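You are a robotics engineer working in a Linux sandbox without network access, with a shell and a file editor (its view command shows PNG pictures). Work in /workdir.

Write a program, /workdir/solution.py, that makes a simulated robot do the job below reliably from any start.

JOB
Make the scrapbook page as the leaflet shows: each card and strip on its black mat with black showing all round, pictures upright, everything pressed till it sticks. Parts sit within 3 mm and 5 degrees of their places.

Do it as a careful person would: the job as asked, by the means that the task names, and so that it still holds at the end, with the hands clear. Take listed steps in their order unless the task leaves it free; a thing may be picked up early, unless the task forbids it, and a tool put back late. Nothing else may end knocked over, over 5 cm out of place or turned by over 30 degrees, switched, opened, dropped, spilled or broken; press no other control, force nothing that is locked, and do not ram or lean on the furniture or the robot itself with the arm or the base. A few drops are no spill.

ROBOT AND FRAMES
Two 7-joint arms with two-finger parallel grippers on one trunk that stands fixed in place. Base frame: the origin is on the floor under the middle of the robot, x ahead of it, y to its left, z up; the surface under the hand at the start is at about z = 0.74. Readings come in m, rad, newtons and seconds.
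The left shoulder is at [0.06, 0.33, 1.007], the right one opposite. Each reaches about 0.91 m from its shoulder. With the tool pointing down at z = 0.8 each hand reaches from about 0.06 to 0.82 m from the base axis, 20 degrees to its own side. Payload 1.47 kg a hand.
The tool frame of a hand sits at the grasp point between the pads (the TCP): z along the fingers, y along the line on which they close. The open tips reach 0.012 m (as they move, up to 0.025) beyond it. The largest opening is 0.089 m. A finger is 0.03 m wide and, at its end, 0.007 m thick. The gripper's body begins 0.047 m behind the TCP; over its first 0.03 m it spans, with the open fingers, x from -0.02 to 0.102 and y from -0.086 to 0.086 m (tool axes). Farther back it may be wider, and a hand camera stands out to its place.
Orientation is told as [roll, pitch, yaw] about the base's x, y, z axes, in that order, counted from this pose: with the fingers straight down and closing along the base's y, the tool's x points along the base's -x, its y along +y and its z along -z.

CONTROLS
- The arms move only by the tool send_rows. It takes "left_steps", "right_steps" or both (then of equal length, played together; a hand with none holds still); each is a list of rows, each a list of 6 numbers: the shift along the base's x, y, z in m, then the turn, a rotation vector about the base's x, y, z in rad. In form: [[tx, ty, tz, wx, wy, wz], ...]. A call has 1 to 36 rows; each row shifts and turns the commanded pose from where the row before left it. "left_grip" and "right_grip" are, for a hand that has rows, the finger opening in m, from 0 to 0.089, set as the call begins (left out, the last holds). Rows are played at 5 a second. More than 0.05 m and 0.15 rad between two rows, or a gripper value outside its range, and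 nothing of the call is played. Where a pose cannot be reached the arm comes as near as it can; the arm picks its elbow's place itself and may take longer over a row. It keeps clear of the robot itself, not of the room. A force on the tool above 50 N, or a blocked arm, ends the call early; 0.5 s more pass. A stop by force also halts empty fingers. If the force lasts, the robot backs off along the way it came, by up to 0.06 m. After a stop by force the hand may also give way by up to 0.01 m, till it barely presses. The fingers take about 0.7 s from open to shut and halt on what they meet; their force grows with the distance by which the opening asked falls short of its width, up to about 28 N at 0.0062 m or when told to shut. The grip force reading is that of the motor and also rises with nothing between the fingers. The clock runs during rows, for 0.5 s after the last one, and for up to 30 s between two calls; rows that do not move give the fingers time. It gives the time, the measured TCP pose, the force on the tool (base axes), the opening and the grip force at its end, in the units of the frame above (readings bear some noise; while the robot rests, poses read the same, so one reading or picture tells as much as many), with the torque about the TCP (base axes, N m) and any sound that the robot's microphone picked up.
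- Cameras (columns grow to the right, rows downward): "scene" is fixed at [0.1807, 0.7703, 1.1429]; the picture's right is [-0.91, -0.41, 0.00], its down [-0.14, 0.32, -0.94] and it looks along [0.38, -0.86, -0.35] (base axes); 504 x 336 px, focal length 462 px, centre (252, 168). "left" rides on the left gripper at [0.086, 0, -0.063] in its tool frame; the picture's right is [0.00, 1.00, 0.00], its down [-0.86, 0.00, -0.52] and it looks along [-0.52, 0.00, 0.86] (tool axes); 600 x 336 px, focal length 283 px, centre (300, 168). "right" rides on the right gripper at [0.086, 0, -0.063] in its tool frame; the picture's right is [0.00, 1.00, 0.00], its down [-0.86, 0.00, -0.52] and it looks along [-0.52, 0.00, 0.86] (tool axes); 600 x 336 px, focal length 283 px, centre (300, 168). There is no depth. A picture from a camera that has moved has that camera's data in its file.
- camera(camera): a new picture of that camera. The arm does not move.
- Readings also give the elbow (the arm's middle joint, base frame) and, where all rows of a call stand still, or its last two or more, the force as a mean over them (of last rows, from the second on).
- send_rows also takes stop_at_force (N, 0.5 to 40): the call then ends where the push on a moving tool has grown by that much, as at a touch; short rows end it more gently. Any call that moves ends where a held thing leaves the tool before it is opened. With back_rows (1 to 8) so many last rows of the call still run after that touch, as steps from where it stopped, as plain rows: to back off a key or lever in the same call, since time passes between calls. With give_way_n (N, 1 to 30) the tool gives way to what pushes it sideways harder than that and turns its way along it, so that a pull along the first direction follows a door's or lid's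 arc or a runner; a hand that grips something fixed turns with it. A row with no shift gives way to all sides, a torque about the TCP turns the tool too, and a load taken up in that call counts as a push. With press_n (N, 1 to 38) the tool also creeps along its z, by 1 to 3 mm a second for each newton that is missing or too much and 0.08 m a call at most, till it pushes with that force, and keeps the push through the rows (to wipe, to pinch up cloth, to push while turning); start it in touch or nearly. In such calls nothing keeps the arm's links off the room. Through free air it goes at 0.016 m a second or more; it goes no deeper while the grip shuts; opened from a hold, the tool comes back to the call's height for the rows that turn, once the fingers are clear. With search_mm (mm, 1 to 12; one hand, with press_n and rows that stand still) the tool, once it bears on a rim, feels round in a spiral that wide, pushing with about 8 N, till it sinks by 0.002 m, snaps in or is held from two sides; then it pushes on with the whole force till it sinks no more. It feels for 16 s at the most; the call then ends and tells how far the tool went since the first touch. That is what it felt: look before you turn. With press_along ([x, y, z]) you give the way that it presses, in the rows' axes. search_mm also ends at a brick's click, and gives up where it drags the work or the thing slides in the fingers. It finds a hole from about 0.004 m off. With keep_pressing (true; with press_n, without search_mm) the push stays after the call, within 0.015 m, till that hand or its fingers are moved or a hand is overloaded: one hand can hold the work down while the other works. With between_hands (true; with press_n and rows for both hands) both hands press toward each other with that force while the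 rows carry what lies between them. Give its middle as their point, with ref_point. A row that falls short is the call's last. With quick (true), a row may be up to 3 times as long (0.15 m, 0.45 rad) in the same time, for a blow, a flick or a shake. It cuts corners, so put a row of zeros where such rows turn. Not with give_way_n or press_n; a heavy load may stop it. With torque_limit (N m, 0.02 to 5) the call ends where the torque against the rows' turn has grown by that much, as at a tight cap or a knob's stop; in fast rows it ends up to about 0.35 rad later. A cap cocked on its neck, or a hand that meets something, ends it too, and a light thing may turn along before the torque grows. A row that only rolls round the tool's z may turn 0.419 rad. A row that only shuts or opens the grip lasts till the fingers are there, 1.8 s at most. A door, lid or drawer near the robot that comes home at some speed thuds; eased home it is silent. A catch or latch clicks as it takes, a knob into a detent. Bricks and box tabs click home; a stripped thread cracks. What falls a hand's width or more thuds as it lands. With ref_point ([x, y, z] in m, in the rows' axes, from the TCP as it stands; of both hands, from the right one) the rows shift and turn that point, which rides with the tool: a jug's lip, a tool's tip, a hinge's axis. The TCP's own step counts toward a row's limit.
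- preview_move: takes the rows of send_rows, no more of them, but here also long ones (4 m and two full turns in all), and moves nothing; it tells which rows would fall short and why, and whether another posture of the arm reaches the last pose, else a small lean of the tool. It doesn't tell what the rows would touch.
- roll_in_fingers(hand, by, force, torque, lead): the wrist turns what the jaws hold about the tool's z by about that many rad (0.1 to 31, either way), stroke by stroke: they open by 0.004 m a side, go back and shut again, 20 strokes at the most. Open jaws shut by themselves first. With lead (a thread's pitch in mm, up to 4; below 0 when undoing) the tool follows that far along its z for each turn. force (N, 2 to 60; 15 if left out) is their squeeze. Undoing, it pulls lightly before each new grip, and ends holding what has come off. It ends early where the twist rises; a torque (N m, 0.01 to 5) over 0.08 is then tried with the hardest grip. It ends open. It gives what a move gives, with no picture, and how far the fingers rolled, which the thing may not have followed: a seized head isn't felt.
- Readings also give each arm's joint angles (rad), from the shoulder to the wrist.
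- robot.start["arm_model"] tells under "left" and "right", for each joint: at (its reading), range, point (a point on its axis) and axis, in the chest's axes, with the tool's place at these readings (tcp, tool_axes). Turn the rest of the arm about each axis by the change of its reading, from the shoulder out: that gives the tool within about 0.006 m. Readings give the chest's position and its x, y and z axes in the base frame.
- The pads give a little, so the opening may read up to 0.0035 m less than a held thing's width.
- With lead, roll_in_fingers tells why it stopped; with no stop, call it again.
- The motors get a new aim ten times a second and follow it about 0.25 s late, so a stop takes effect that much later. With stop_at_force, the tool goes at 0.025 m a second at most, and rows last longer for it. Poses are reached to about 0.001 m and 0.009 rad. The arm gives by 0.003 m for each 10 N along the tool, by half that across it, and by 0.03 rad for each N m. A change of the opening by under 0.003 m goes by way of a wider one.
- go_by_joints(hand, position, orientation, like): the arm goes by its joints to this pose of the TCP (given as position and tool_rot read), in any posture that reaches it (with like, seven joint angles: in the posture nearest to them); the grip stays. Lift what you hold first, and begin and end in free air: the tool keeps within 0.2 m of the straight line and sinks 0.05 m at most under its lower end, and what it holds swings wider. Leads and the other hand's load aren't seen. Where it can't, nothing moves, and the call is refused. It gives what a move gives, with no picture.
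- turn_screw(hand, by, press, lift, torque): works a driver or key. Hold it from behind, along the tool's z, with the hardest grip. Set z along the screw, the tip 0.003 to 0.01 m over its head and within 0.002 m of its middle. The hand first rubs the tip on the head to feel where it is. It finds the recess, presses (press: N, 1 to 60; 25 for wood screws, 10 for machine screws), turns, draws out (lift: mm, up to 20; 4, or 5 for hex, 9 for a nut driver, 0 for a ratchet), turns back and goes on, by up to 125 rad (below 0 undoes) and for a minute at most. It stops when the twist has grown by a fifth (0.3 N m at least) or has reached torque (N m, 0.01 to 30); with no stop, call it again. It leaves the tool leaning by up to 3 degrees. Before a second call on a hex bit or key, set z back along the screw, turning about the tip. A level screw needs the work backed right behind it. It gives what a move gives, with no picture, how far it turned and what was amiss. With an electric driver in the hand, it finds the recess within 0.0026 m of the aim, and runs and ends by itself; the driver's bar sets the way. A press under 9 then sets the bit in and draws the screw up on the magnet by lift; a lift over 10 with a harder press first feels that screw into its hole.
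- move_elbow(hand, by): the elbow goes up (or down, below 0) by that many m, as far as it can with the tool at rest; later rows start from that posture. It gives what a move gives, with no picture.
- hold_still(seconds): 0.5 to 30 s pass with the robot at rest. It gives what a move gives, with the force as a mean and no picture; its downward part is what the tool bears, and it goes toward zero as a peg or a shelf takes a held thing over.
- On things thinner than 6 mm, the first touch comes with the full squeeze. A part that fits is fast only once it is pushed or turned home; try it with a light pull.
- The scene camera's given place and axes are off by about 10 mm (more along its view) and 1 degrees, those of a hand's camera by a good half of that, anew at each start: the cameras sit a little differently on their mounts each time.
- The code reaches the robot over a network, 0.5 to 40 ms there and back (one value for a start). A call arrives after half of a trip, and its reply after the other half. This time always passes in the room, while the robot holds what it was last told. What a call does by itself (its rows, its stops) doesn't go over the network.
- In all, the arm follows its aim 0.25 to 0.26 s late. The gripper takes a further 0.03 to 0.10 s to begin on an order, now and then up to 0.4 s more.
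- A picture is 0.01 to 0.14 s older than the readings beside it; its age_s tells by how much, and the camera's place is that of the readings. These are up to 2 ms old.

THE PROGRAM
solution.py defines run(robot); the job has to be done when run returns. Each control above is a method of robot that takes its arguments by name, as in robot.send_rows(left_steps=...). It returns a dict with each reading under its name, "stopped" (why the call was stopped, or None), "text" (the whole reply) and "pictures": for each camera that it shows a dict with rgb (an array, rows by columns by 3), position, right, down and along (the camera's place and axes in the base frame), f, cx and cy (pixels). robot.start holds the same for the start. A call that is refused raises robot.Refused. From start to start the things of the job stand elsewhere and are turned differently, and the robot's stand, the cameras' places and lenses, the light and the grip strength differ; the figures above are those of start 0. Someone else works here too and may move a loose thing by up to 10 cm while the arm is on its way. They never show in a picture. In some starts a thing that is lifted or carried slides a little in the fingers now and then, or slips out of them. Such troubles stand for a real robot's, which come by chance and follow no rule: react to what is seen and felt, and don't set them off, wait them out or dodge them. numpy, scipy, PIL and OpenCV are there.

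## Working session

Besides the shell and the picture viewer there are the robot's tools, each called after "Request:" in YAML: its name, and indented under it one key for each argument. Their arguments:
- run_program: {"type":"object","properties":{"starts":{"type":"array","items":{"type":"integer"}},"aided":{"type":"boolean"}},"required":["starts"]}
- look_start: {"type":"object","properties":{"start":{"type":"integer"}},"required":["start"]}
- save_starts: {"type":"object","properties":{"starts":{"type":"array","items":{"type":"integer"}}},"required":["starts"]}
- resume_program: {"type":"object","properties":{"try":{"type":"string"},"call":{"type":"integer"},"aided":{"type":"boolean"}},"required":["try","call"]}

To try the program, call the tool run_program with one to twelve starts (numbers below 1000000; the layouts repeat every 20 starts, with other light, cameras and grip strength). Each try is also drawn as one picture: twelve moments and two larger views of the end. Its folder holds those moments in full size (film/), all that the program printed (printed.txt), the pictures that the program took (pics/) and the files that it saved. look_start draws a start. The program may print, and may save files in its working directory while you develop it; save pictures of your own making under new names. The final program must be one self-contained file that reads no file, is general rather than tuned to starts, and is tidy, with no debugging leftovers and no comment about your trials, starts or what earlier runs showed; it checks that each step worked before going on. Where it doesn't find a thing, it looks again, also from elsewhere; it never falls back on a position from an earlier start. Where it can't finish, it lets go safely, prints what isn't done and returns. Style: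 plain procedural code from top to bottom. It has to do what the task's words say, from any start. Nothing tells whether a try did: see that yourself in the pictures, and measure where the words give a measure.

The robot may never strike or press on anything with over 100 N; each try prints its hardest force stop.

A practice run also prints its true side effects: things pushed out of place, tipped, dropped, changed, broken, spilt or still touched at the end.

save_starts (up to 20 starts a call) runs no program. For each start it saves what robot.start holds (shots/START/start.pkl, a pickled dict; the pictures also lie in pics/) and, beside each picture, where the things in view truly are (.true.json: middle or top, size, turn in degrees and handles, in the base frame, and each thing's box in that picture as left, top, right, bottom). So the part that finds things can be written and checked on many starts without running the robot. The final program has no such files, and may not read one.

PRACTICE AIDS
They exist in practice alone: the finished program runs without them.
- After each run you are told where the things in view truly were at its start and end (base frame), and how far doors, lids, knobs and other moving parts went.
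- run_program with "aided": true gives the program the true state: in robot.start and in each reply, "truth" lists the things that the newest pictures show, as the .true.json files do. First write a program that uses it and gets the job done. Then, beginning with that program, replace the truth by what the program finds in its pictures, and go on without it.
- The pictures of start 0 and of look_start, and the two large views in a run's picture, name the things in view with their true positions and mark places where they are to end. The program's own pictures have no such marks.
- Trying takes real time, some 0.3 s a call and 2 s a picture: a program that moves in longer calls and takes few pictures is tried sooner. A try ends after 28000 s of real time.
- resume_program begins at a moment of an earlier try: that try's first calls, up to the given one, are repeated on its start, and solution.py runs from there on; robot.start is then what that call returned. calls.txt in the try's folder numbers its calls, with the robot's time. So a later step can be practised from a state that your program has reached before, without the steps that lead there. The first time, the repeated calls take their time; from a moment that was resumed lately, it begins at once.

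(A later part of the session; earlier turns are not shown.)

```bash
cd /workdir; cut -c1-200 runs/016_start12/out.txt | sed 's/  */ /g'
```

```text
20 touch page left [ 0.4504 -0.0306 0.7723]
43 touch page right [ 0.45 -0.0889 0.7723]
46 == mat
54 grip mat right w 0.0581 0.0581 z 0.7540 held [ 0. 0.003 -0.021 0. ]
56 STOP stopped in row 6 (right hand): the held thing left the tool; the commanded pose is now the measured one
56 LOST [ 0.5575 -0.2307 0.806 ] 0.049
59 tilt {'name': 'small black mat', 'centre': [0.558, -0.267, 0.757], 'size': [0.083, 0.058, 0.004], 'yaw': -92.0, 'tilt': 17, 'foot_top_z': [0.746, 0.768]}
59 refound [ 0.558 -0.267 0.755 -0.03490659]
61 tilt {'name': 'small black mat', 'centre': [0.558, -0.267, 0.757], 'size': [0.083, 0.058, 0.004], 'yaw': -92.0, 'tilt': 17, 'foot_top_z': [0.746, 0.768]}
62 tilt {'name': 'small black mat', 'centre': [0.558, -0.267, 0.757], 'size': [0.083, 0.058, 0.004], 'yaw': -92.0, 'tilt': 17, 'foot_top_z': [0.746, 0.768]}
66 tilt {'name': 'small black mat', 'centre': [0.553, -0.267, 0.756], 'size': [0.083, 0.058, 0.004], 'yaw': -92.0, 'tilt': 15, 'foot_top_z': [0.746, 0.766]}
66 grip mat right w 0.051 0.0502 z 0.7574 held [-0.003 0. -0.052 -0.035]
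69 tilt {'name': 'small black mat', 'centre': [0.553, -0.267, 0.756], 'size': [0.083, 0.058, 0.004], 'yaw': -92.0, 'tilt': 15, 'foot_top_z': [0.746, 0.766]}
69 refound [ 0.553 -0.267 0.754 -0.03490659]
71 tilt {'name': 'small black mat', 'centre': [0.553, -0.267, 0.756], 'size': [0.083, 0.058, 0.004], 'yaw': -92.0, 'tilt': 15, 'foot_top_z': [0.746, 0.766]}
72 tilt {'name': 'small black mat', 'centre': [0.553, -0.267, 0.756], 'size': [0.083, 0.058, 0.004], 'yaw': -92.0, 'tilt': 15, 'foot_top_z': [0.746, 0.766]}
81 tilt {'name': 'small black mat', 'centre': [0.548, -0.267, 0.755], 'size': [0.083, 0.058, 0.004], 'yaw': -91.0, 'tilt': 14, 'foot_top_z': [0.746, 0.764]}
81 grip mat right w 0.0508 0.0499 z 0.7574 held [-0.005 0.001 -0.051 -0.017]
84 tilt {'name': 'small black mat', 'centre': [0.548, -0.267, 0.755], 'size': [0.083, 0.058, 0.004], 'yaw': -91.0, 'tilt': 14, 'foot_top_z': [0.746, 0.764]}
84 refound [ 0.548 -0.267 0.753 -0.01745329]
86 tilt {'name': 'small black mat', 'centre': [0.548, -0.267, 0.755], 'size': [0.083, 0.058, 0.004], 'yaw': -91.0, 'tilt': 14, 'foot_top_z': [0.746, 0.764]}
87 tilt {'name': 'small black mat', 'centre': [0.548, -0.267, 0.755], 'size': [0.083, 0.058, 0.004], 'yaw': -91.0, 'tilt': 14, 'foot_top_z': [0.746, 0.764]}
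96 tilt {'name': 'small black mat', 'centre': [0.543, -0.267, 0.753], 'size': [0.083, 0.058, 0.004], 'yaw': -90.0, 'tilt': 10, 'foot_top_z': [0.746, 0.76]}
96 grip mat right w 0.0511 0.0495 z 0.7565 held [-0.006 0.001 -0.049 0. ]
99 tilt {'name': 'small black mat', 'centre': [0.543, -0.267, 0.753], 'size': [0.083, 0.058, 0.004], 'yaw': -90.0, 'tilt': 10, 'foot_top_z': [0.746, 0.76]}
99 refound [ 0.543 -0.267 0.751 0. ]
101 tilt {'name': 'small black mat', 'centre': [0.543, -0.267, 0.753], 'size': [0.083, 0.058, 0.004], 'yaw': -90.0, 'tilt': 10, 'foot_top_z': [0.746, 0.76]}
102 tilt {'name': 'small black mat', 'centre': [0.543, -0.267, 0.753], 'size': [0.083, 0.058, 0.004], 'yaw': -90.0, 'tilt': 10, 'foot_top_z': [0.746, 0.76]}
113 grip mat right w 0.0506 0.05 z 0.7498 held [-0.005 0.001 -0.053 0. ]
116 refound [ 0.536 -0.266 0.746 0. ]
121 blocked [ 0.5349 -0.2659 0.7766]
124 refound [ 0.537 -0.266 0.746 0.01745329]
129 blocked [ 0.5373 -0.2665 0.7768]
132 refound [ 0.537 -0.266 0.746 0.01745329]
132 == mat
146 grip mat right w 0.058 0.058 z 0.7540 held [ 0. 0. -0.021 0. ]
150 above err [-1. 0. -6. 0.]
160 touch 1.6/0.1 0.9/0.1 1.1/0.2 0.6/0.1
163 placed [0. 1. 0. 0.]
172 press z 0.0 [0.5, -1.1, 14.8] [ 0.2 0.2 -0.2] [0.7, 1.0, 3.2] [-1.5 -1. 0. ] [ 0. -0.002]
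174 pressed [0. 1. 0. 0.]
174 == mat
184 tilt {'name': 'small black mat', 'centre': [0.373, -0.394, 0.785], 'size': [0.083, 0.058, 0.004], 'yaw': -90.0, 'tilt': 1, 'foot_top_z': [0.783, 0.788]}
184 grip mat right w 0.0581 0.0581 z 0.7549 held [ 0. -0.003 -0.023 0. ]
188 tilt {'name': 'small black mat', 'centre': [0.488, -0.157, 0.754], 'size': [0.083, 0.058, 0.004], 'yaw': -90.0, 'tilt': 1, 'foot_top_z': [0.752, 0.757]}
188 above err [ 2. 3. -4. 0.]
190 touch 0.5/0.9
192 placed [0. 0. 0. 0.]
201 press z 0.0 [1.5, -0.3, 14.2] [ 0.2 0. -0.2] [-0.1, 0.0, 2.7] [-1.6 -0.6 -0.2] [0.002 0. ]
203 pressed [0. 0. 0. 0.]
203 == broad
217 grip broad left w 0.0421 0.0421 z 0.7553 held [-0.033 -0. -0.025 1.571]
222 above err [-1. -3. -3. 0.]
224 touch 0.3/1.2
226 placed [0. 0. 0. 0.]
236 press z -0.1 [-1.0, -0.8, 15.5] [ 0.1 -0.2 -0.2] [-1.1, 0.0, 3.6] [-1.1 1.4 0.1] [ 0.002 -0.003]
246 press z 0.0 [-1.0, 1.0, 15.9] [ 0.2 -0.1 -0.3] [1.4, 0.6, 2.4] [-1.6 1.3 0. ] [0. 0.]
256 press z -0.1 [-1.2, -0.2, 15.4] [ 0.3 -0.3 -0.3] [0.0, -1.2, 3.4] [-0.6 0.8 -0.1] [ 0. -0.002]
258 pressed [0. 0. 0. 0.]
258 == thin
268 grip thin left w 0.0297 0.0297 z 0.7536 held [-0.029 -0. -0.025 1.571]
273 above err [ 1. 0. -8. 0.]
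278 touch 1.1/-0.1 0.5/-0.2
280 placed [-1. 0. 0. 0.]
290 press z -0.2 [-0.5, -0.2, 14.3] [ 0.2 -0.2 -0.2] [1.4, -1.0, 4.2] [-0.4 0.5 -0.1] [ 0. -0.002]
299 press z -0.1 [-0.9, 0.7, 15.0] [ 0.4 -0.3 -0.3] [1.1, -0.9, 2.6] [-1. 0.8 -0.2] [ 0.004 -0.002]
311 press z 0.0 [0.2, 0.7, 16.4] [ 0.5 -0.4 -0.3] [1.0, -1.4, 2.0] [-0.6 1. 0. ] [ 0.004 -0.009]
313 pressed [-1. 0. 0. 0.]
313 == beach
326 tilt {'name': 'small beach print', 'centre': [0.591, -0.277, 0.785], 'size': [0.076, 0.051, 0.004], 'yaw': -89.0, 'tilt': 1, 'foot_top_z': [0.782, 0.787]}
326 grip beach right w 0.0509 0.0509 z 0.7536 held [-0. 0.001 -0.022 0.017]
330 tilt {'name': 'small beach print', 'centre': [0.493, 0.035, 0.761], 'size': [0.076, 0.051, 0.004], 'yaw': -90.0, 'tilt': 1, 'foot_top_z': [0.759, 0.764]}
330 above err [-2. -1. -7. 0.]
333 touch 0.3/-3.9
336 placed [ 0. 0. -4. 0.]
345 press z 0.0 [-0.5, -0.1, 14.7] [ 0.4 0.3 -0.3] [2.5, 0.2, 3.7] [-0.8 -0.8 -0.4] [ 0. -0.004]
347 pressed [ 0. 0. -4. 0.]
347 == motto
359 grip motto right w 0.0514 0.0514 z 0.7542 held [ 0.001 0. -0.023 0.017]
362 above err [-1. 1. -3. 0.]
364 touch 0.6/-0.1
367 placed [-1. 1. 0. 0.]
376 press z -0.2 [0.4, 0.7, 15.3] [-0.2 0.1 -0.2] [0.9, 0.0, 3.6] [-1.5 -0.5 -0.1] [-0.002 -0.002]
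378 pressed [0. 0. 0. 0.]
378 == hills
388 grip hills right w 0.051 0.051 z 0.7541 held [ 0. 0. -0.023 0. ]
391 above err [ 1. -1. -6. 0.]
396 touch 0.9/0.2 0.3/0.2
399 placed [ 0. -1. 0. 0.]
408 press z 0.0 [-0.2, -1.7, 16.6] [ 0.6 0.4 -0.2] [1.3, 0.7, 3.1] [-1.8 -0.5 0. ] [-0.002 -0.003]
410 pressed [1. 0. 0. 0.]
410 == grey
422 grip grey left w 0.0352 0.0352 z 0.7545 held [-0.03 0. -0.026 1.571]
426 above err [ 2. -2. -7. 0.]
429 touch 0.6/0.3
431 placed [0. 1. 0. 0.]
440 press z -0.2 [-0.2, 0.5, 15.3] [ 0.1 -0.4 -0.2] [0.6, -1.5, 1.5] [-1.1 1.2 0.1] [-0.002 -0.007]
451 press z -0.2 [-0.1, -0.3, 14.8] [ 0.1 0. -0.5] [0.3, -1.4, 4.0] [-1.7 1.3 0. ] [0.007 0. ]
461 press z -0.1 [0.1, 0.0, 14.9] [ 0.2 -0.4 -0.4] [0.1, -0.3, 4.0] [-0.6 0.9 -0.3] [-0.002 -0.004]
463 pressed [0. 1. 0. 0.]
463 == orange
475 grip orange left w 0.0227 0.0227 z 0.7536 held [-0.03 -0. -0.025 1.571]
480 above err [-2. 1. -5. 0.]
482 touch 0.3/-0.1
484 placed [0. 0. 0. 0.]
493 press z -0.2 [0.2, 0.4, 15.0] [ 1.5 -1.3 -0.1] [0.9, -1.8, 2.1] [ 0.4 -0.4 0.3] [ 0.002 -0.005]
504 press z 0.0 [-0.2, 0.1, 15.0] [ 0. -0.1 -0.5] [-1.3, 0.6, 4.5] [-1.1 0.2 -0.2] [ 0. -0.002]
514 press z -0.1 [0.5, -0.7, 14.3] [ 0.4 -0.5 -0.3] [0.5, -1.8, 2.9] [-0.5 0.2 0. ] [ 0.003 -0.009]
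516 pressed [ 1. -1. 0. 0.]
516 == aeroplane
530 grip aeroplane right w 0.0397 0.0397 z 0.7545 held [-0. 0.001 -0.025 0.017]
535 above err [-1. -0.6 -5.5 -1. ]
542 touch 0.9/1.6 1.2/1.8 0.1/2.2
545 placed [ 0. 0.6 -0.5 -1. ]
554 press z 0.3 [0.5, -0.6, 15.2] [ 0.3 0.1 -0.2] [1.5, 1.4, 3.4] [-1.7 -0.2 0. ] [-0.005 0. ]
556 pressed [ 0. 0.6 -0.5 -1. ]
556 == compass
567 grip compass left w 0.036 0.036 z 0.7546 held [ 0.001 0. -0.025 0. ]
571 above err [ 1. -2. -5. 0.]
573 touch 0.3/0.2
577 placed [-1. 0. 0. 0.]
586 press z -0.3 [-0.7, 0.1, 15.5] [ 0.4 -0.4 -0.2] [0.2, -0.3, 3.4] [-1. 0.9 0.1] [ 0.004 -0.002]
588 pressed [0. 0. 0. 0.]
588 == star
601 grip star right w 0.0358 0.0358 z 0.7548 held [-0. -0.001 -0.025 0. ]
605 tilt {'name': 'gold chipboard star', 'centre': [0.359, -0.173, 0.754], 'size': [0.038, 0.036, 0.005], 'yaw': -90.0, 'tilt': 1, 'foot_top_z': [0.751, 0.756]}
605 above err [ 0. 3. -3.5 0. ]
607 touch 0.7/0.8
609 placed [ 1. -0. -0.5 1. ]
618 press z 0.5 [-0.5, -0.4, 13.9] [-0.1 -0.2 -0.2] [2.1, 0.7, 2.7] [-1.8 -1.1 -0.2] [-0.001 -0.002]
619 pressed [ 1. -0. -0.5 1. ]
```

```bash
cd /workdir; cat > lg.py <<'EOF'
import pickle,glob,cv2,numpy as np
def load(run):
    run=glob.glob(f'/workdir/runs/{run}*')[0]
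    L=pickle.load(open(run+'/log.pkl','rb')); fs=sorted([f for f in glob.glob(run+'/pics/*.png') if '/000_' not in f],key=lambda f:int(f.split('/')[-1].split('_')[0]))
    assert len(fs)==len(L),(len(fs),len(L))
    out=[]
    for e,f in zip(L,fs):
        tag,h,p,r,tr=e[:5]; p=dict(p); p['rgb']=cv2.imread(f)[...,::-1].copy(); out.append((tag,h,p,r,tr)+tuple(e[5:]))
    return out
def sheet(ims,n=3,f='v/a.png',scale=1):
    ims=[np.ascontiguousarray(i) for i in ims]
    while len(ims)%n: ims.append(ims[0]*0)
    a=np.vstack([np.hstack(ims[i:i+n]) for i in range(0,len(ims),n)])
    if scale!=1: a=cv2.resize(a,None,fx=scale,fy=scale,interpolation=cv2.INTER_AREA if scale<1 else cv2.INTER_CUBIC)
    cv2.imwrite(f,a[...,::-1])
def lab(e,i=''):
    im=e[2]['rgb'].copy(); cv2.putText(im,f'{i} {e[0]}',(5,330),0,.5,(255,255,0),1); return im
EOF
python3 -c "
from lg import *
L=load('016'); print([(i,e[0]) for i,e in enumerate(L)][:48])
sheet([lab(L[i],i) for i in (5,11,12,13,14,15,16,17,33)])"
```

```text
[(0, 'cal'), (1, 'cal'), (2, 'cal'), (3, 'cal'), (4, 'low'), (5, 'survey'), (6, 'cal'), (7, 'cal'), (8, 'cal'), (9, 'cal'), (10, 'low'), (11, 'survey'), (12, 'look mat'), (13, 'hover mat'), (14, 'lifted mat'), (15, 'lost mat'), (16, 'look mat'), (17, 'hover mat'), (18, 'lifted mat'), (19, 'lost mat'), (20, 'look mat'), (21, 'hover mat'), (22, 'lifted mat'), (23, 'lost mat'), (24, 'look mat'), (25, 'hover mat'), (26, 'lifted mat'), (27, 'lost mat'), (28, 'look mat'), (29, 'hover mat'), (30, 'lifted mat'), (31, 'lost mat'), (32, 'look mat'), (33, 'hover mat'), (34, 'lost mat'), (35, 'look mat'), (36, 'hover mat'), (37, 'lost mat'), (38, 'look mat'), (39, 'hover mat'), (40, 'lifted mat'), (41, 'above mat'), (42, 'down mat'), (43, 'placed mat'), (44, 'pressed mat'), (45, 'look mat'),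 (46, 'hover mat'), (47, 'lifted mat')]
```

View /workdir/v/a.png

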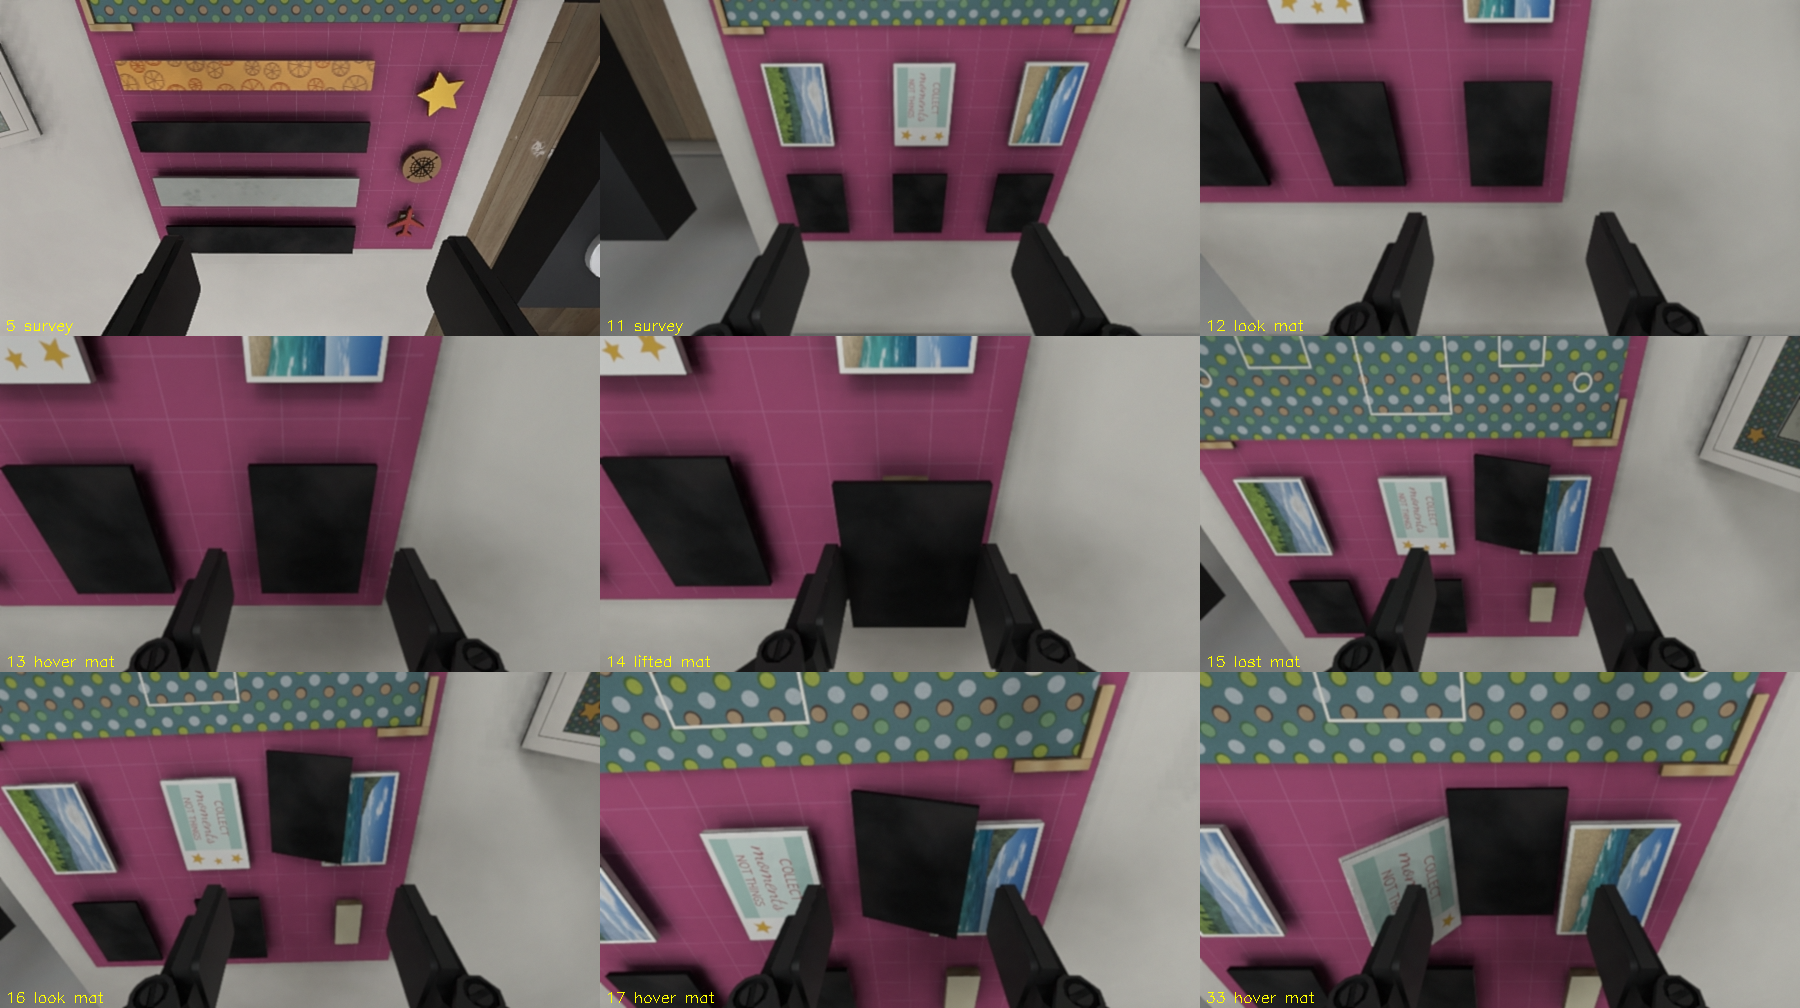

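Request:
run_program:
  starts: [0,1,7,8,3,15]
  aided: true

```text
start 0: the program ran to its end; ended at 666 s after 593 calls; force stops 0; side effects: none; picture: runs/017_start0/film.png
truly, at the start (base frame, m): thin black strip middle [0.62, 0.185, 0.756], turned 0.0 degrees; orange pattern strip middle [0.62, 0.13, 0.756], turned 0.0 degrees; small black mat middle [0.695, -0.392, 0.756], turned -90.0 degrees; small beach print middle [0.695, -0.278, 0.756], turned -90.0 degrees; small black mat middle [0.585, -0.392, 0.756], turned -90.0 degrees; motto card middle [0.585, -0.278, 0.756], turned -90.0 degrees; small black mat middle [0.475, -0.392, 0.756], turned -90.0 degrees; small hills print middle [0.475, -0.278, 0.756], turned -90.0 degrees; broad black strip middle [0.62, 0.314, 0.756], turned 0.0 degrees; grey marbled band middle [0.62, 0.246, 0.756], turned 0.0 degrees; gold chipboard star middle [0.462, 0.145, 0.757], turned -90.0 degrees; brown chipboard compass middle [0.46, 0.215, 0.756], turned -90.0 degrees; red chipboard aeroplane middle [0.46, 0.285, 0.757], turned -90.0 degrees; polka-dot album page middle [0.58, -0.06, 0.747], turned -90.0 degrees; pink project board middle [0.58, -0.06, 0.747], turned -90.0 degrees; scrapbook page leaflet middle [0.896, -0.152, 0.873], turned -83.0 degrees
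truly, at the end (base frame, m): thin black strip middle [0.665, -0.061, 0.75], turned -90.0 degrees; orange pattern strip middle [0.666, -0.06, 0.754], turned -91.0 degrees; small black mat middle [0.59, 0.034, 0.75], turned -90.0 degrees; small beach print middle [0.59, 0.034, 0.754], turned -90.0 degrees; small black mat middle [0.589, -0.06, 0.75], turned -91.0 degrees; motto card middle [0.591, -0.059, 0.754], turned -90.0 degrees; small black mat middle [0.59, -0.153, 0.75], turned -90.0 degrees; small hills print middle [0.591, -0.153, 0.754], turned -90.0 degrees; broad black strip middle [0.509, -0.06, 0.75], turned -90.0 degrees; grey marbled band middle [0.511, -0.06, 0.754], turned -90.0 degrees; gold chipboard star middle [0.458, -0.168, 0.75], turned -90.0 degrees; brown chipboard compass middle [0.457, 0.05, 0.75], turned -90.0 degrees; red chipboard aeroplane middle [0.709, -0.173, 0.75], turned -91.0 degrees

start 1: the program ran to its end; ended at 557 s after 493 calls; force stops 0; side effects: none; picture: runs/017_start1/film.png
truly, at the start (base frame, m): thin black strip middle [0.42, 0.135, 0.756], turned 0.0 degrees; orange pattern strip middle [0.42, 0.08, 0.756], turned 0.0 degrees; small black mat middle [0.495, -0.442, 0.756], turned -90.0 degrees; small beach print middle [0.495, -0.328, 0.756], turned -90.0 degrees; small black mat middle [0.385, -0.442, 0.756], turned -90.0 degrees; motto card middle [0.385, -0.328, 0.756], turned -90.0 degrees; small black mat middle [0.275, -0.442, 0.756], turned -90.0 degrees; small hills print middle [0.275, -0.328, 0.756], turned -90.0 degrees; broad black strip middle [0.42, 0.264, 0.756], turned 0.0 degrees; grey marbled band middle [0.42, 0.196, 0.756], turned 0.0 degrees; gold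 chipboard star middle [0.262, 0.095, 0.757], turned -90.0 degrees; brown chipboard compass middle [0.26, 0.165, 0.756], turned -90.0 degrees; red chipboard aeroplane middle [0.26, 0.235, 0.757], turned -90.0 degrees; polka-dot album page middle [0.38, -0.11, 0.747], turned -90.0 degrees; pink project board middle [0.38, -0.11, 0.747], turned -90.0 degrees; scrapbook page leaflet middle [0.712, -0.187, 0.873], turned -88.0 degrees
truly, at the end (base frame, m): thin black strip middle [0.465, -0.11, 0.75], turned 90.0 degrees; orange pattern strip middle [0.465, -0.11, 0.754], turned -91.0 degrees; small black mat middle [0.391, -0.016, 0.75], turned -90.0 degrees; small beach print middle [0.392, -0.015, 0.754], turned -90.0 degrees; small black mat middle [0.391, -0.11, 0.75], turned -90.0 degrees; motto card middle [0.391, -0.11, 0.754], turned -90.0 degrees; small black mat middle [0.39, -0.204, 0.75], turned -90.0 degrees; small hills print middle [0.391, -0.204, 0.754], turned -90.0 degrees; broad black strip middle [0.31, -0.11, 0.75], turned -90.0 degrees; grey marbled band middle [0.31, -0.11, 0.754], turned -90.0 degrees; gold chipboard star middle [0.259, -0.219, 0.75], turned -90.0 degrees; brown chipboard compass middle [0.256, 0.0, 0.75], turned -90.0 degrees; red chipboard aeroplane middle [0.508, -0.225, 0.75], turned -90.0 degrees

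start 7: the program ran to its end; ended at 799 s after 747 calls; force stops 0; side effects: none; picture: runs/017_start7/film.png
truly, at the start (base frame, m): thin black strip middle [0.62, 0.335, 0.756], turned 0.0 degrees; orange pattern strip middle [0.62, 0.28, 0.756], turned 0.0 degrees; small black mat middle [0.695, -0.242, 0.756], turned -90.0 degrees; small beach print middle [0.695, -0.128, 0.756], turned -90.0 degrees; small black mat middle [0.585, -0.242, 0.756], turned -90.0 degrees; motto card middle [0.585, -0.128, 0.756], turned -90.0 degrees; small black mat middle [0.475, -0.242, 0.756], turned -90.0 degrees; small hills print middle [0.475, -0.128, 0.756], turned -90.0 degrees; broad black strip middle [0.62, 0.464, 0.756], turned 0.0 degrees; grey marbled band middle [0.62, 0.396, 0.756], turned 0.0 degrees; gold chipboard star middle [0.462, 0.295, 0.757], turned -90.0 degrees; brown chipboard compass middle [0.46, 0.365, 0.756], turned -90.0 degrees; red chipboard aeroplane middle [0.46, 0.435, 0.757], turned -90.0 degrees; polka-dot album page middle [0.58, 0.09, 0.747], turned -90.0 degrees; pink project board middle [0.58, 0.09, 0.747], turned -90.0 degrees
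truly, at the end (base frame, m): thin black strip middle [0.667, 0.089, 0.75], turned -90.0 degrees; orange pattern strip middle [0.667, 0.089, 0.754], turned -90.0 degrees; small black mat middle [0.59, 0.183, 0.75], turned -90.0 degrees; small beach print middle [0.592, 0.185, 0.754], turned -90.0 degrees; small black mat middle [0.591, 0.09, 0.75], turned -90.0 degrees; motto card middle [0.591, 0.09, 0.754], turned -89.0 degrees; small black mat middle [0.591, -0.005, 0.75], turned -90.0 degrees; small hills print middle [0.593, -0.003, 0.754], turned -90.0 degrees; broad black strip middle [0.511, 0.09, 0.75], turned -90.0 degrees; grey marbled band middle [0.512, 0.089, 0.754], turned -90.0 degrees; gold chipboard star middle [0.47, -0.02, 0.75], turned -90.0 degrees; brown chipboard compass middle [0.457, 0.2, 0.75], turned -90.0 degrees; red chipboard aeroplane middle [0.454, 0.09, 0.75], turned -90.0 degrees

start 8: the program ran to its end; ended at 616 s after 554 calls; force stops 0; side effects: none; picture: runs/017_start8/film.png
truly, at the start (base frame, m): thin black strip middle [0.42, 0.335, 0.756], turned 0.0 degrees; orange pattern strip middle [0.42, 0.28, 0.756], turned 0.0 degrees; small black mat middle [0.495, -0.242, 0.756], turned -90.0 degrees; small beach print middle [0.495, -0.128, 0.756], turned -90.0 degrees; small black mat middle [0.385, -0.242, 0.756], turned -90.0 degrees; motto card middle [0.385, -0.128, 0.756], turned -90.0 degrees; small black mat middle [0.275, -0.242, 0.756], turned -90.0 degrees; small hills print middle [0.275, -0.128, 0.756], turned -90.0 degrees; broad black strip middle [0.42, 0.464, 0.756], turned 0.0 degrees; grey marbled band middle [0.42, 0.396, 0.756], turned 0.0 degrees; gold chipboard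 star middle [0.262, 0.295, 0.757], turned -90.0 degrees; brown chipboard compass middle [0.26, 0.365, 0.756], turned -90.0 degrees; polka-dot album page middle [0.38, 0.09, 0.747], turned -90.0 degrees; pink project board middle [0.38, 0.09, 0.747], turned -90.0 degrees; scrapbook page leaflet middle [0.695, 0.121, 0.873], turned -100.0 degrees
truly, at the end (base frame, m): thin black strip middle [0.466, 0.09, 0.75], turned -90.0 degrees; orange pattern strip middle [0.463, 0.089, 0.754], turned -91.0 degrees; small black mat middle [0.39, 0.183, 0.75], turned -91.0 degrees; small beach print middle [0.391, 0.184, 0.754], turned -90.0 degrees; small black mat middle [0.391, 0.091, 0.75], turned -90.0 degrees; motto card middle [0.391, 0.092, 0.754], turned -90.0 degrees; small black mat middle [0.391, -0.004, 0.75], turned -90.0 degrees; small hills print middle [0.391, -0.003, 0.754], turned -90.0 degrees; broad black strip middle [0.31, 0.093, 0.75], turned -90.0 degrees; grey marbled band middle [0.31, 0.09, 0.754], turned -90.0 degrees; gold chipboard star middle [0.264, -0.023, 0.75], turned -90.0 degrees; brown chipboard compass middle [0.257, 0.199, 0.75], turned -90.0 degrees; red chipboard aeroplane middle [0.506, -0.025, 0.75], turned -90.0 degrees

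start 3: the program ran to its end; ended at 816 s after 770 calls; force stops 0; side effects: none; picture: runs/017_start3/film.png
truly, at the start (base frame, m): thin black strip middle [0.62, 0.285, 0.756], turned 0.0 degrees; orange pattern strip middle [0.62, 0.23, 0.756], turned 0.0 degrees; small black mat middle [0.695, -0.292, 0.756], turned -90.0 degrees; small beach print middle [0.695, -0.178, 0.756], turned -90.0 degrees; small black mat middle [0.585, -0.292, 0.756], turned -90.0 degrees; motto card middle [0.585, -0.178, 0.756], turned -90.0 degrees; small black mat middle [0.475, -0.292, 0.756], turned -90.0 degrees; small hills print middle [0.475, -0.178, 0.756], turned -90.0 degrees; broad black strip middle [0.62, 0.414, 0.756], turned 0.0 degrees; grey marbled band middle [0.62, 0.346, 0.756], turned 0.0 degrees; gold chipboard star middle [0.462, 0.245, 0.757], turned -90.0 degrees; brown chipboard compass middle [0.46, 0.315, 0.756], turned -90.0 degrees; red chipboard aeroplane middle [0.46, 0.385, 0.757], turned -90.0 degrees; polka-dot album page middle [0.58, 0.04, 0.747], turned -90.0 degrees; pink project board middle [0.58, 0.04, 0.747], turned -90.0 degrees
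truly, at the end (base frame, m): thin black strip middle [0.666, 0.04, 0.75], turned -91.0 degrees; orange pattern strip middle [0.662, 0.04, 0.754], turned -92.0 degrees; small black mat middle [0.59, 0.134, 0.75], turned -91.0 degrees; small beach print middle [0.455, 0.039, 0.75], turned -90.0 degrees; small black mat middle [0.59, 0.04, 0.75], turned -90.0 degrees; motto card middle [0.59, 0.039, 0.754], turned -90.0 degrees; small black mat middle [0.589, -0.054, 0.75], turned -90.0 degrees; small hills print middle [0.589, -0.054, 0.754], turned -90.0 degrees; broad black strip middle [0.511, 0.04, 0.75], turned -90.0 degrees; grey marbled band middle [0.51, 0.039, 0.754], turned -90.0 degrees; gold chipboard star middle [0.457, -0.07, 0.751], turned -90.0 degrees; brown chipboard compass middle [0.457, 0.15, 0.75], turned -90.0 degrees; red chipboard aeroplane middle [0.701, -0.075, 0.75], turned -93.0 degrees

start 15: the program ran to its end; ended at 600 s after 551 calls; force stops 0; side effects: none; picture: runs/017_start15/film.png
truly, at the start (base frame, m): thin black strip middle [0.52, 0.235, 0.756], turned 0.0 degrees; orange pattern strip middle [0.52, 0.18, 0.756], turned 0.0 degrees; small black mat middle [0.595, -0.342, 0.756], turned -90.0 degrees; small beach print middle [0.595, -0.228, 0.756], turned -90.0 degrees; small black mat middle [0.485, -0.342, 0.756], turned -90.0 degrees; motto card middle [0.485, -0.228, 0.756], turned -90.0 degrees; small black mat middle [0.375, -0.342, 0.756], turned -90.0 degrees; small hills print middle [0.375, -0.228, 0.756], turned -90.0 degrees; broad black strip middle [0.52, 0.364, 0.756], turned 0.0 degrees; grey marbled band middle [0.52, 0.296, 0.756], turned 0.0 degrees; gold chipboard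 star middle [0.362, 0.195, 0.757], turned -90.0 degrees; brown chipboard compass middle [0.36, 0.265, 0.756], turned -90.0 degrees; red chipboard aeroplane middle [0.36, 0.335, 0.757], turned -90.0 degrees; polka-dot album page middle [0.48, -0.01, 0.747], turned -90.0 degrees; pink project board middle [0.48, -0.01, 0.747], turned -90.0 degrees; scrapbook page leaflet middle [0.783, -0.106, 0.873], turned -93.0 degrees
truly, at the end (base frame, m): thin black strip middle [0.567, -0.011, 0.75], turned -90.0 degrees; orange pattern strip middle [0.565, -0.009, 0.754], turned -91.0 degrees; small black mat middle [0.49, 0.084, 0.75], turned -90.0 degrees; small beach print middle [0.491, 0.084, 0.754], turned -90.0 degrees; small black mat middle [0.49, -0.01, 0.75], turned -90.0 degrees; motto card middle [0.491, -0.009, 0.754], turned -90.0 degrees; small black mat middle [0.49, -0.105, 0.75], turned -90.0 degrees; small hills print middle [0.491, -0.104, 0.754], turned -90.0 degrees; broad black strip middle [0.514, 0.345, 0.754], turned -4.0 degrees; grey marbled band middle [0.41, -0.01, 0.75], turned -90.0 degrees; gold chipboard star middle [0.358, -0.119, 0.75], turned -90.0 degrees; brown chipboard compass middle [0.356, 0.1, 0.75], turned -90.0 degrees; red chipboard aeroplane middle [0.608, -0.124, 0.75], turned -90.0 degrees
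```

```bash
cd /workdir; for d in runs/01[7-9]* runs/02*; do echo "#### $d"; grep -E "==|STOP|LOST|MOVED|blocked|refound|relay|no plan|REFUSED|TEXT|reach|not seen|'tilt': ([2-9]|[0-9][0-9])" $d/out.txt | sed "s/  */ /g; s/'size[^]]*\], //; s/'name': //; s/; the commanded.*//" | cut -c1-150 | awk '/==/{p=$0;next}{if(p)print p;p="";print}' | awk '!s[substr($0,index($0," "))]++' | head -24; done
```

```text
#### runs/017_start0
44 == mat
55 refound [ 0.695 -0.392 0.754 0. ]
129 STOP stopped in row 3 (right hand): the held thing left the tool
129 LOST [ 0.5908 -0.1543 0.7848] 0.0499
132 refound [ 0.591 -0.154 0.748 0. ]
216 == thin
216 relay
452 == orange
534 == aeroplane
#### runs/017_start1
#### runs/017_start15
76 == mat
89 refound [ 0.489 -0.342 0.754 0. ]
145 == broad
159 STOP stopped in row 7 (left hand): the held thing left the tool
159 LOST [0.4916 0.1901 0.8069] 0.033
162 tilt {'broad black strip', 'centre': [0.514, 0.346, 0.754], 'yaw': -4.0, 'tilt': 12, 'foot_top_z': [0.746, 0.762]}
162 refound [0.514 0.346 0.752 1.50098316]
167 blocked [0.5426 0.3445 0.7803]
176 blocked [0.5434 0.3445 0.7802]
184 blocked [0.543 0.3445 0.7803]
192 blocked [0.5435 0.3437 0.7805]
200 blocked [0.5438 0.3439 0.7803]
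209 blocked [0.5466 0.3444 0.7802]
465 == aeroplane
465 relay
#### runs/017_start3
42 == mat
42 relay
165 == broad
184 tilt {'broad black strip', 'centre': [0.51, 0.04, 0.753], 'yaw': -90.0, 'tilt': 2, 'foot_top_z': [0.748, 0.759]}
185 STOP stopped in row 1 (left hand): the held thing left the tool
297 == beach
339 STOP stopped in row 4 (left hand): the held thing left the tool
342 refound [0.456 0.04 0.748 0. ]
347 blocked [0.4548 0.0409 0.7725]
380 refound [0.456 0.039 0.748 0. ]
401 blocked [0.4555 0.0398 0.7725]
472 == grey
492 LOST [0.5125 0.0092 0.7819] 0.0241
496 refound [0.509 0.04 0.752 0. ]
598 == aeroplane
703 STOP stopped in row 4 (right hand): the held thing left the tool
706 refound [ 0.709 -0.074 0.7475 -0.06981317]
712 blocked [ 0.7089 -0.0741 0.7745]
730 refound [ 0.706 -0.075 0.7475 -0.06981317]
746 refound [ 0.702 -0.076 0.7475 -0.05235988]
#### runs/017_start7
42 == mat
42 relay
288 == beach
327 blocked [0.4535 0.0917 0.7724]
330 refound [0.453 0.091 0.748 0. ]
335 blocked [0.4548 0.0921 0.7721]
562 == aeroplane
597 blocked [0.4553 0.0899 0.7708]
600 refound [0.454 0.089 0.7475 0. ]
726 == star
739 LOST [ 0.4605 -0.0202 0.8083] 0.027
741 refound [ 0.47 -0.02 0.7475 0. ]
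750 blocked [ 0.4712 -0.021 0.7791]
758 blocked [ 0.4712 -0.0197 0.7789]
766 blocked [ 0.4699 -0.019 0.7793]
774 blocked [ 0.4699 -0.0194 0.7791]
783 blocked [ 0.4699 -0.0207 0.779 ]
791 blocked [ 0.4701 -0.0186 0.7787]
#### runs/017_start8
148 == broad
168 tilt {'broad black strip', 'centre': [0.31, 0.093, 0.754], 'yaw': -90.0, 'tilt': 2, 'foot_top_z': [0.748, 0.759]}
169 STOP stopped in row 1 (left hand): the held thing left the tool
540 == star
554 STOP stopped in row 3 (left hand): the held thing left the tool
554 LOST [ 0.2577 -0.0193 0.7868] 0.0278
556 refound [ 0.264 -0.023 0.7475 0. ]
567 blocked [ 0.2631 -0.0228 0.7788]
575 blocked [ 0.2644 -0.0227 0.7789]
583 blocked [ 0.2623 -0.0234 0.7783]
593 blocked [ 0.2643 -0.0234 0.7785]
601 blocked [ 0.2639 -0.0216 0.7789]
609 blocked [ 0.264 -0.0223 0.7789]
#### runs/02*grep: runs/02*/out.txt: No such file or directory
```

```bash
cd /workdir; f(){ awk -v a=$2 -v b=$3 '$1>=a && $1<=b' runs/017_start$1/out.txt | sed "s/  */ /g; s/'size[^]]*\], //; s/'name': //; s/; the commanded.*//" | cut -c1-170; echo; }; f 0 17 60; f 0 120 133; f 3 165 195; f 3 320 350; f 3 480 497; f 3 690 735; f 8 160 175; f 8 545 568; f 7 730 751; f 15 84 92;  f 15 150 160
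```

```text
18 touch page left [ 0.5496 -0.0298 0.7724]
40 touch page right [ 0.5499 -0.0891 0.7724]
44 == mat
52 grip mat right w 0.0504 0.05 z 0.7577 held [ 0.002 0.002 -0.052 0. ]
55 refound [ 0.695 -0.392 0.754 0. ]

126 grip mat right w 0.0578 0.0578 z 0.7538 held [ 0. -0.001 -0.021 0. ]
129 STOP stopped in row 3 (right hand): the held thing left the tool
129 above err [-1. 0. 0. 0.]
129 LOST [ 0.5908 -0.1543 0.7848] 0.0499
132 refound [ 0.591 -0.154 0.748 0. ]

165 pressed [0. 0. 0. 0.]
165 == broad
179 grip broad left w 0.0419 0.0419 z 0.7542 held [-0.03 -0. -0.024 1.571]
184 tilt {'broad black strip', 'centre': [0.51, 0.04, 0.753], 'yaw': -90.0, 'tilt': 2, 'foot_top_z': [0.748, 0.759]}
184 above err [ 1. 0. -3. 0.]
185 STOP stopped in row 1 (left hand): the held thing left the tool
186 touch 0.7/4.5
188 placed [-3. 0. 0. -1.]

322 placed [-136. -94. -4. 0.]
339 STOP stopped in row 4 (left hand): the held thing left the tool
339 grip beach left w 0.044 0.0427 z 0.7514 held [-0. 0.002 -0.037 0. ]
342 refound [0.456 0.04 0.748 0. ]
347 blocked [0.4548 0.0409 0.7725]
350 refound [0.456 0.04 0.748 0. ]

487 grip grey left w 0.0346 0.0346 z 0.7543 held [-0.031 -0. -0.025 1.571]
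492 above err [ 2. -1. 0. 0.]
492 LOST [0.5125 0.0092 0.7819] 0.0241
496 refound [0.509 0.04 0.752 0. ]

690 pressed [ 1. -0.4 -0.5 -4. ]
703 STOP stopped in row 4 (right hand): the held thing left the tool
703 grip aeroplane right w 0.0327 0.03 z 0.7525 held [-0.001 -0.002 -0.031 -0.07 ]
706 refound [ 0.709 -0.074 0.7475 -0.06981317]
712 blocked [ 0.7089 -0.0741 0.7745]
714 refound [ 0.709 -0.074 0.7475 -0.06981317]
727 STOP stopped in row 4 (right hand): the held thing left the tool
727 grip aeroplane right w 0.0333 0.0302 z 0.7522 held [-0.004 -0.001 -0.043 -0.07 ]
730 refound [ 0.706 -0.075 0.7475 -0.06981317]

163 grip broad left w 0.0422 0.0422 z 0.7541 held [-0.032 -0. -0.024 1.571]
168 tilt {'broad black strip', 'centre': [0.31, 0.093, 0.754], 'yaw': -90.0, 'tilt': 2, 'foot_top_z': [0.748, 0.759]}
168 above err [ 0. -2. -4. 0.]
169 STOP stopped in row 1 (left hand): the held thing left the tool
170 touch 0.8/4.5
173 placed [0. 1. 0. 0.]

550 grip star left w 0.0362 0.0362 z 0.7545 held [ 0. -0.002 -0.025 0. ]
554 STOP stopped in row 3 (left hand): the held thing left the tool
554 above err [-6. 3. 0.5 0. ]
554 LOST [ 0.2577 -0.0193 0.7868] 0.0278
556 refound [ 0.264 -0.023 0.7475 0. ]
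567 blocked [ 0.2631 -0.0228 0.7788]

736 grip star left w 0.0357 0.0357 z 0.7547 held [ 0. -0. -0.026 0. ]
739 LOST [ 0.4605 -0.0202 0.8083] 0.027
741 refound [ 0.47 -0.02 0.7475 0. ]
750 blocked [ 0.4712 -0.021 0.7791]

87 grip mat right w 0.0503 0.0503 z 0.7532 held [ 0.006 0. -0.053 0. ]
89 refound [ 0.489 -0.342 0.754 0. ]

158 grip broad left w 0.0419 0.0419 z 0.7541 held [-0.03 0. -0.025 1.571]
159 STOP stopped in row 7 (left hand): the held thing left the tool
159 LOST [0.4916 0.1901 0.8069] 0.033
```

```bash
cd /workdir; python3 -c "
from lg import *
L=load('017_start1/'); T=[e[0] for e in L]
sheet([lab(L[T.index(t)]) for t in ('down mat','down broad','down beach','down grey','down orange','down aeroplane','down compass','down star','hover aeroplane','placed grey','pressed motto','placed star')])"
```

```text
Traceback (most recent call last):
  File "<string>", line 3, in <module>
    L=load('017_start1/'); T=[e[0] for e in L]
  File "/workdir/lg.py", line 4, in load
    L=pickle.load(open(run+'/log.pkl','rb')); fs=sorted([f for f in glob.glob(run+'/pics/*.png') if '/000_' not in f],key=lambda f:int(f.split('/')[-1].split('_')[0]))
                  ~~~~^^^^^^^^^^^^^^^^^^^^^
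FileNotFoundError: [Errno 2] No such file or directory: '/workdir/runs/017_start1/film/log.pkl'
```

View /workdir/v/a.png

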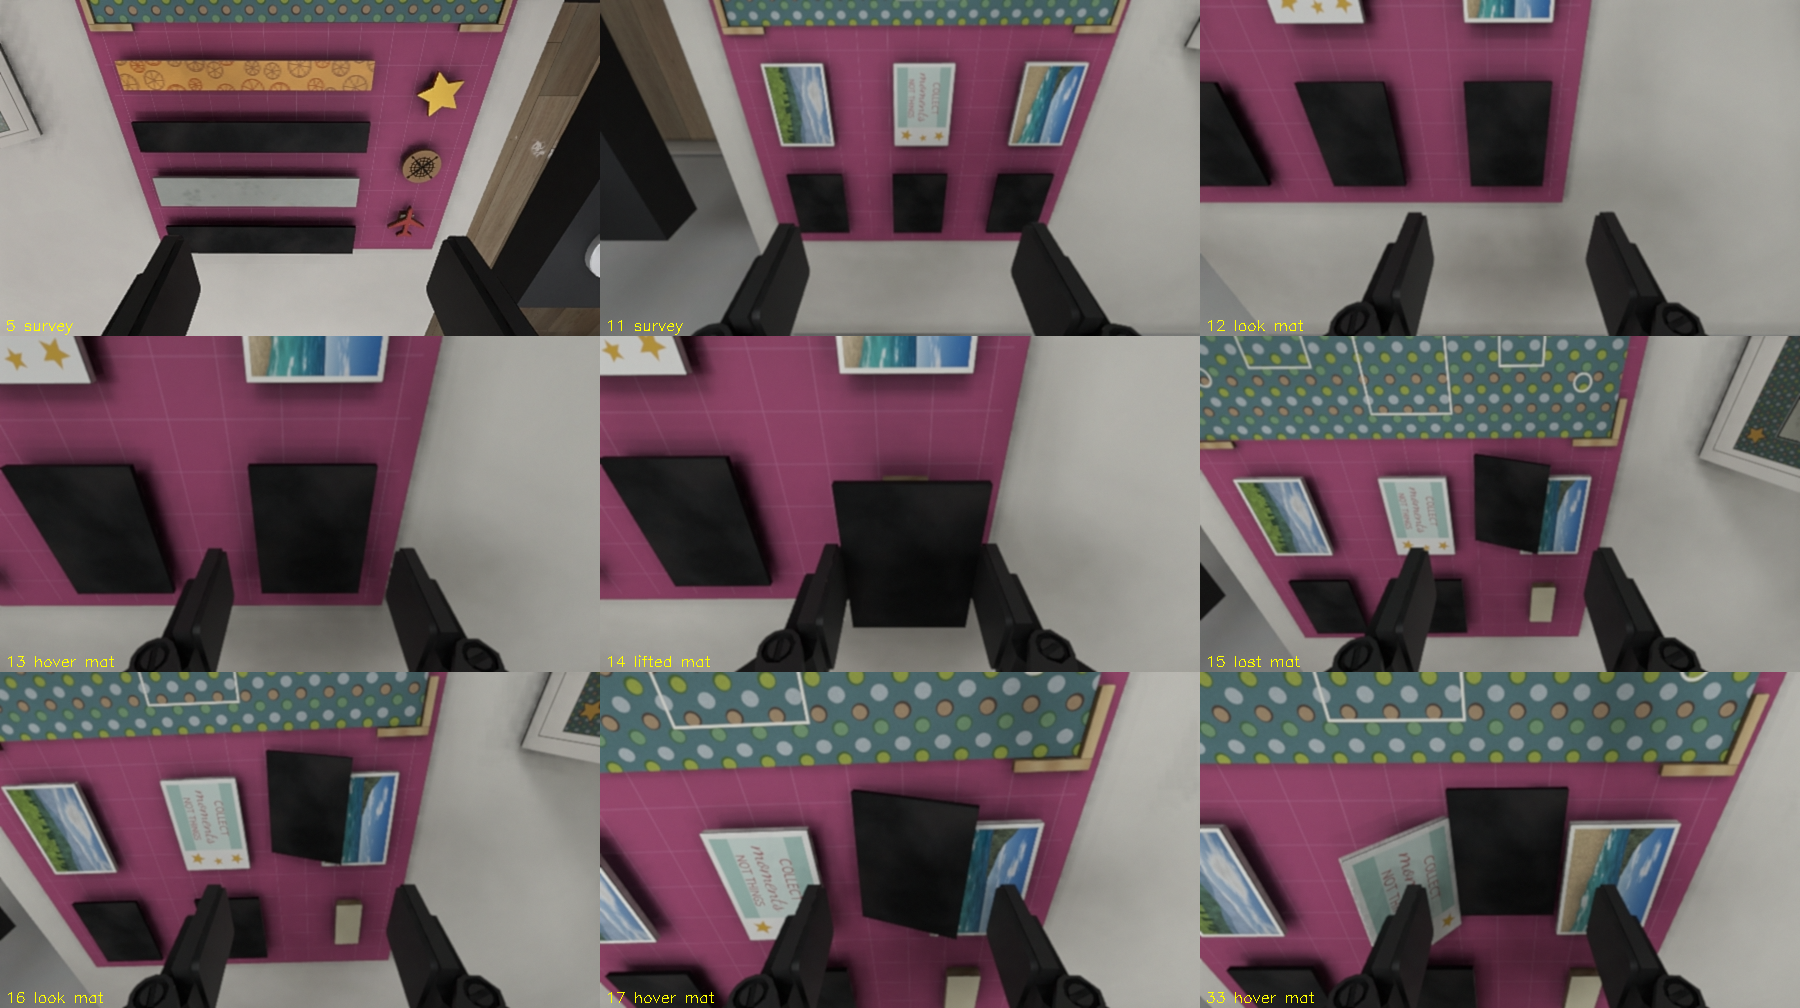

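```bash
cd /workdir; sed -i "s|run=glob.glob(f'/workdir/runs/{run}\*')\[0\]|run=sorted(glob.glob(f'/workdir/runs/{run}*'))[0]|" lg.py; python3 -c "
from lg import *
L=load('017_start1'); T=[e[0] for e in L]
sheet([lab(L[T.index(t)]) for t in ('down mat','down broad','down beach','down grey','down orange','down aeroplane','down compass','down star','hover aeroplane','placed grey','pressed motto','placed star')],f='v/b.png')"
```

```text
(no output)
```

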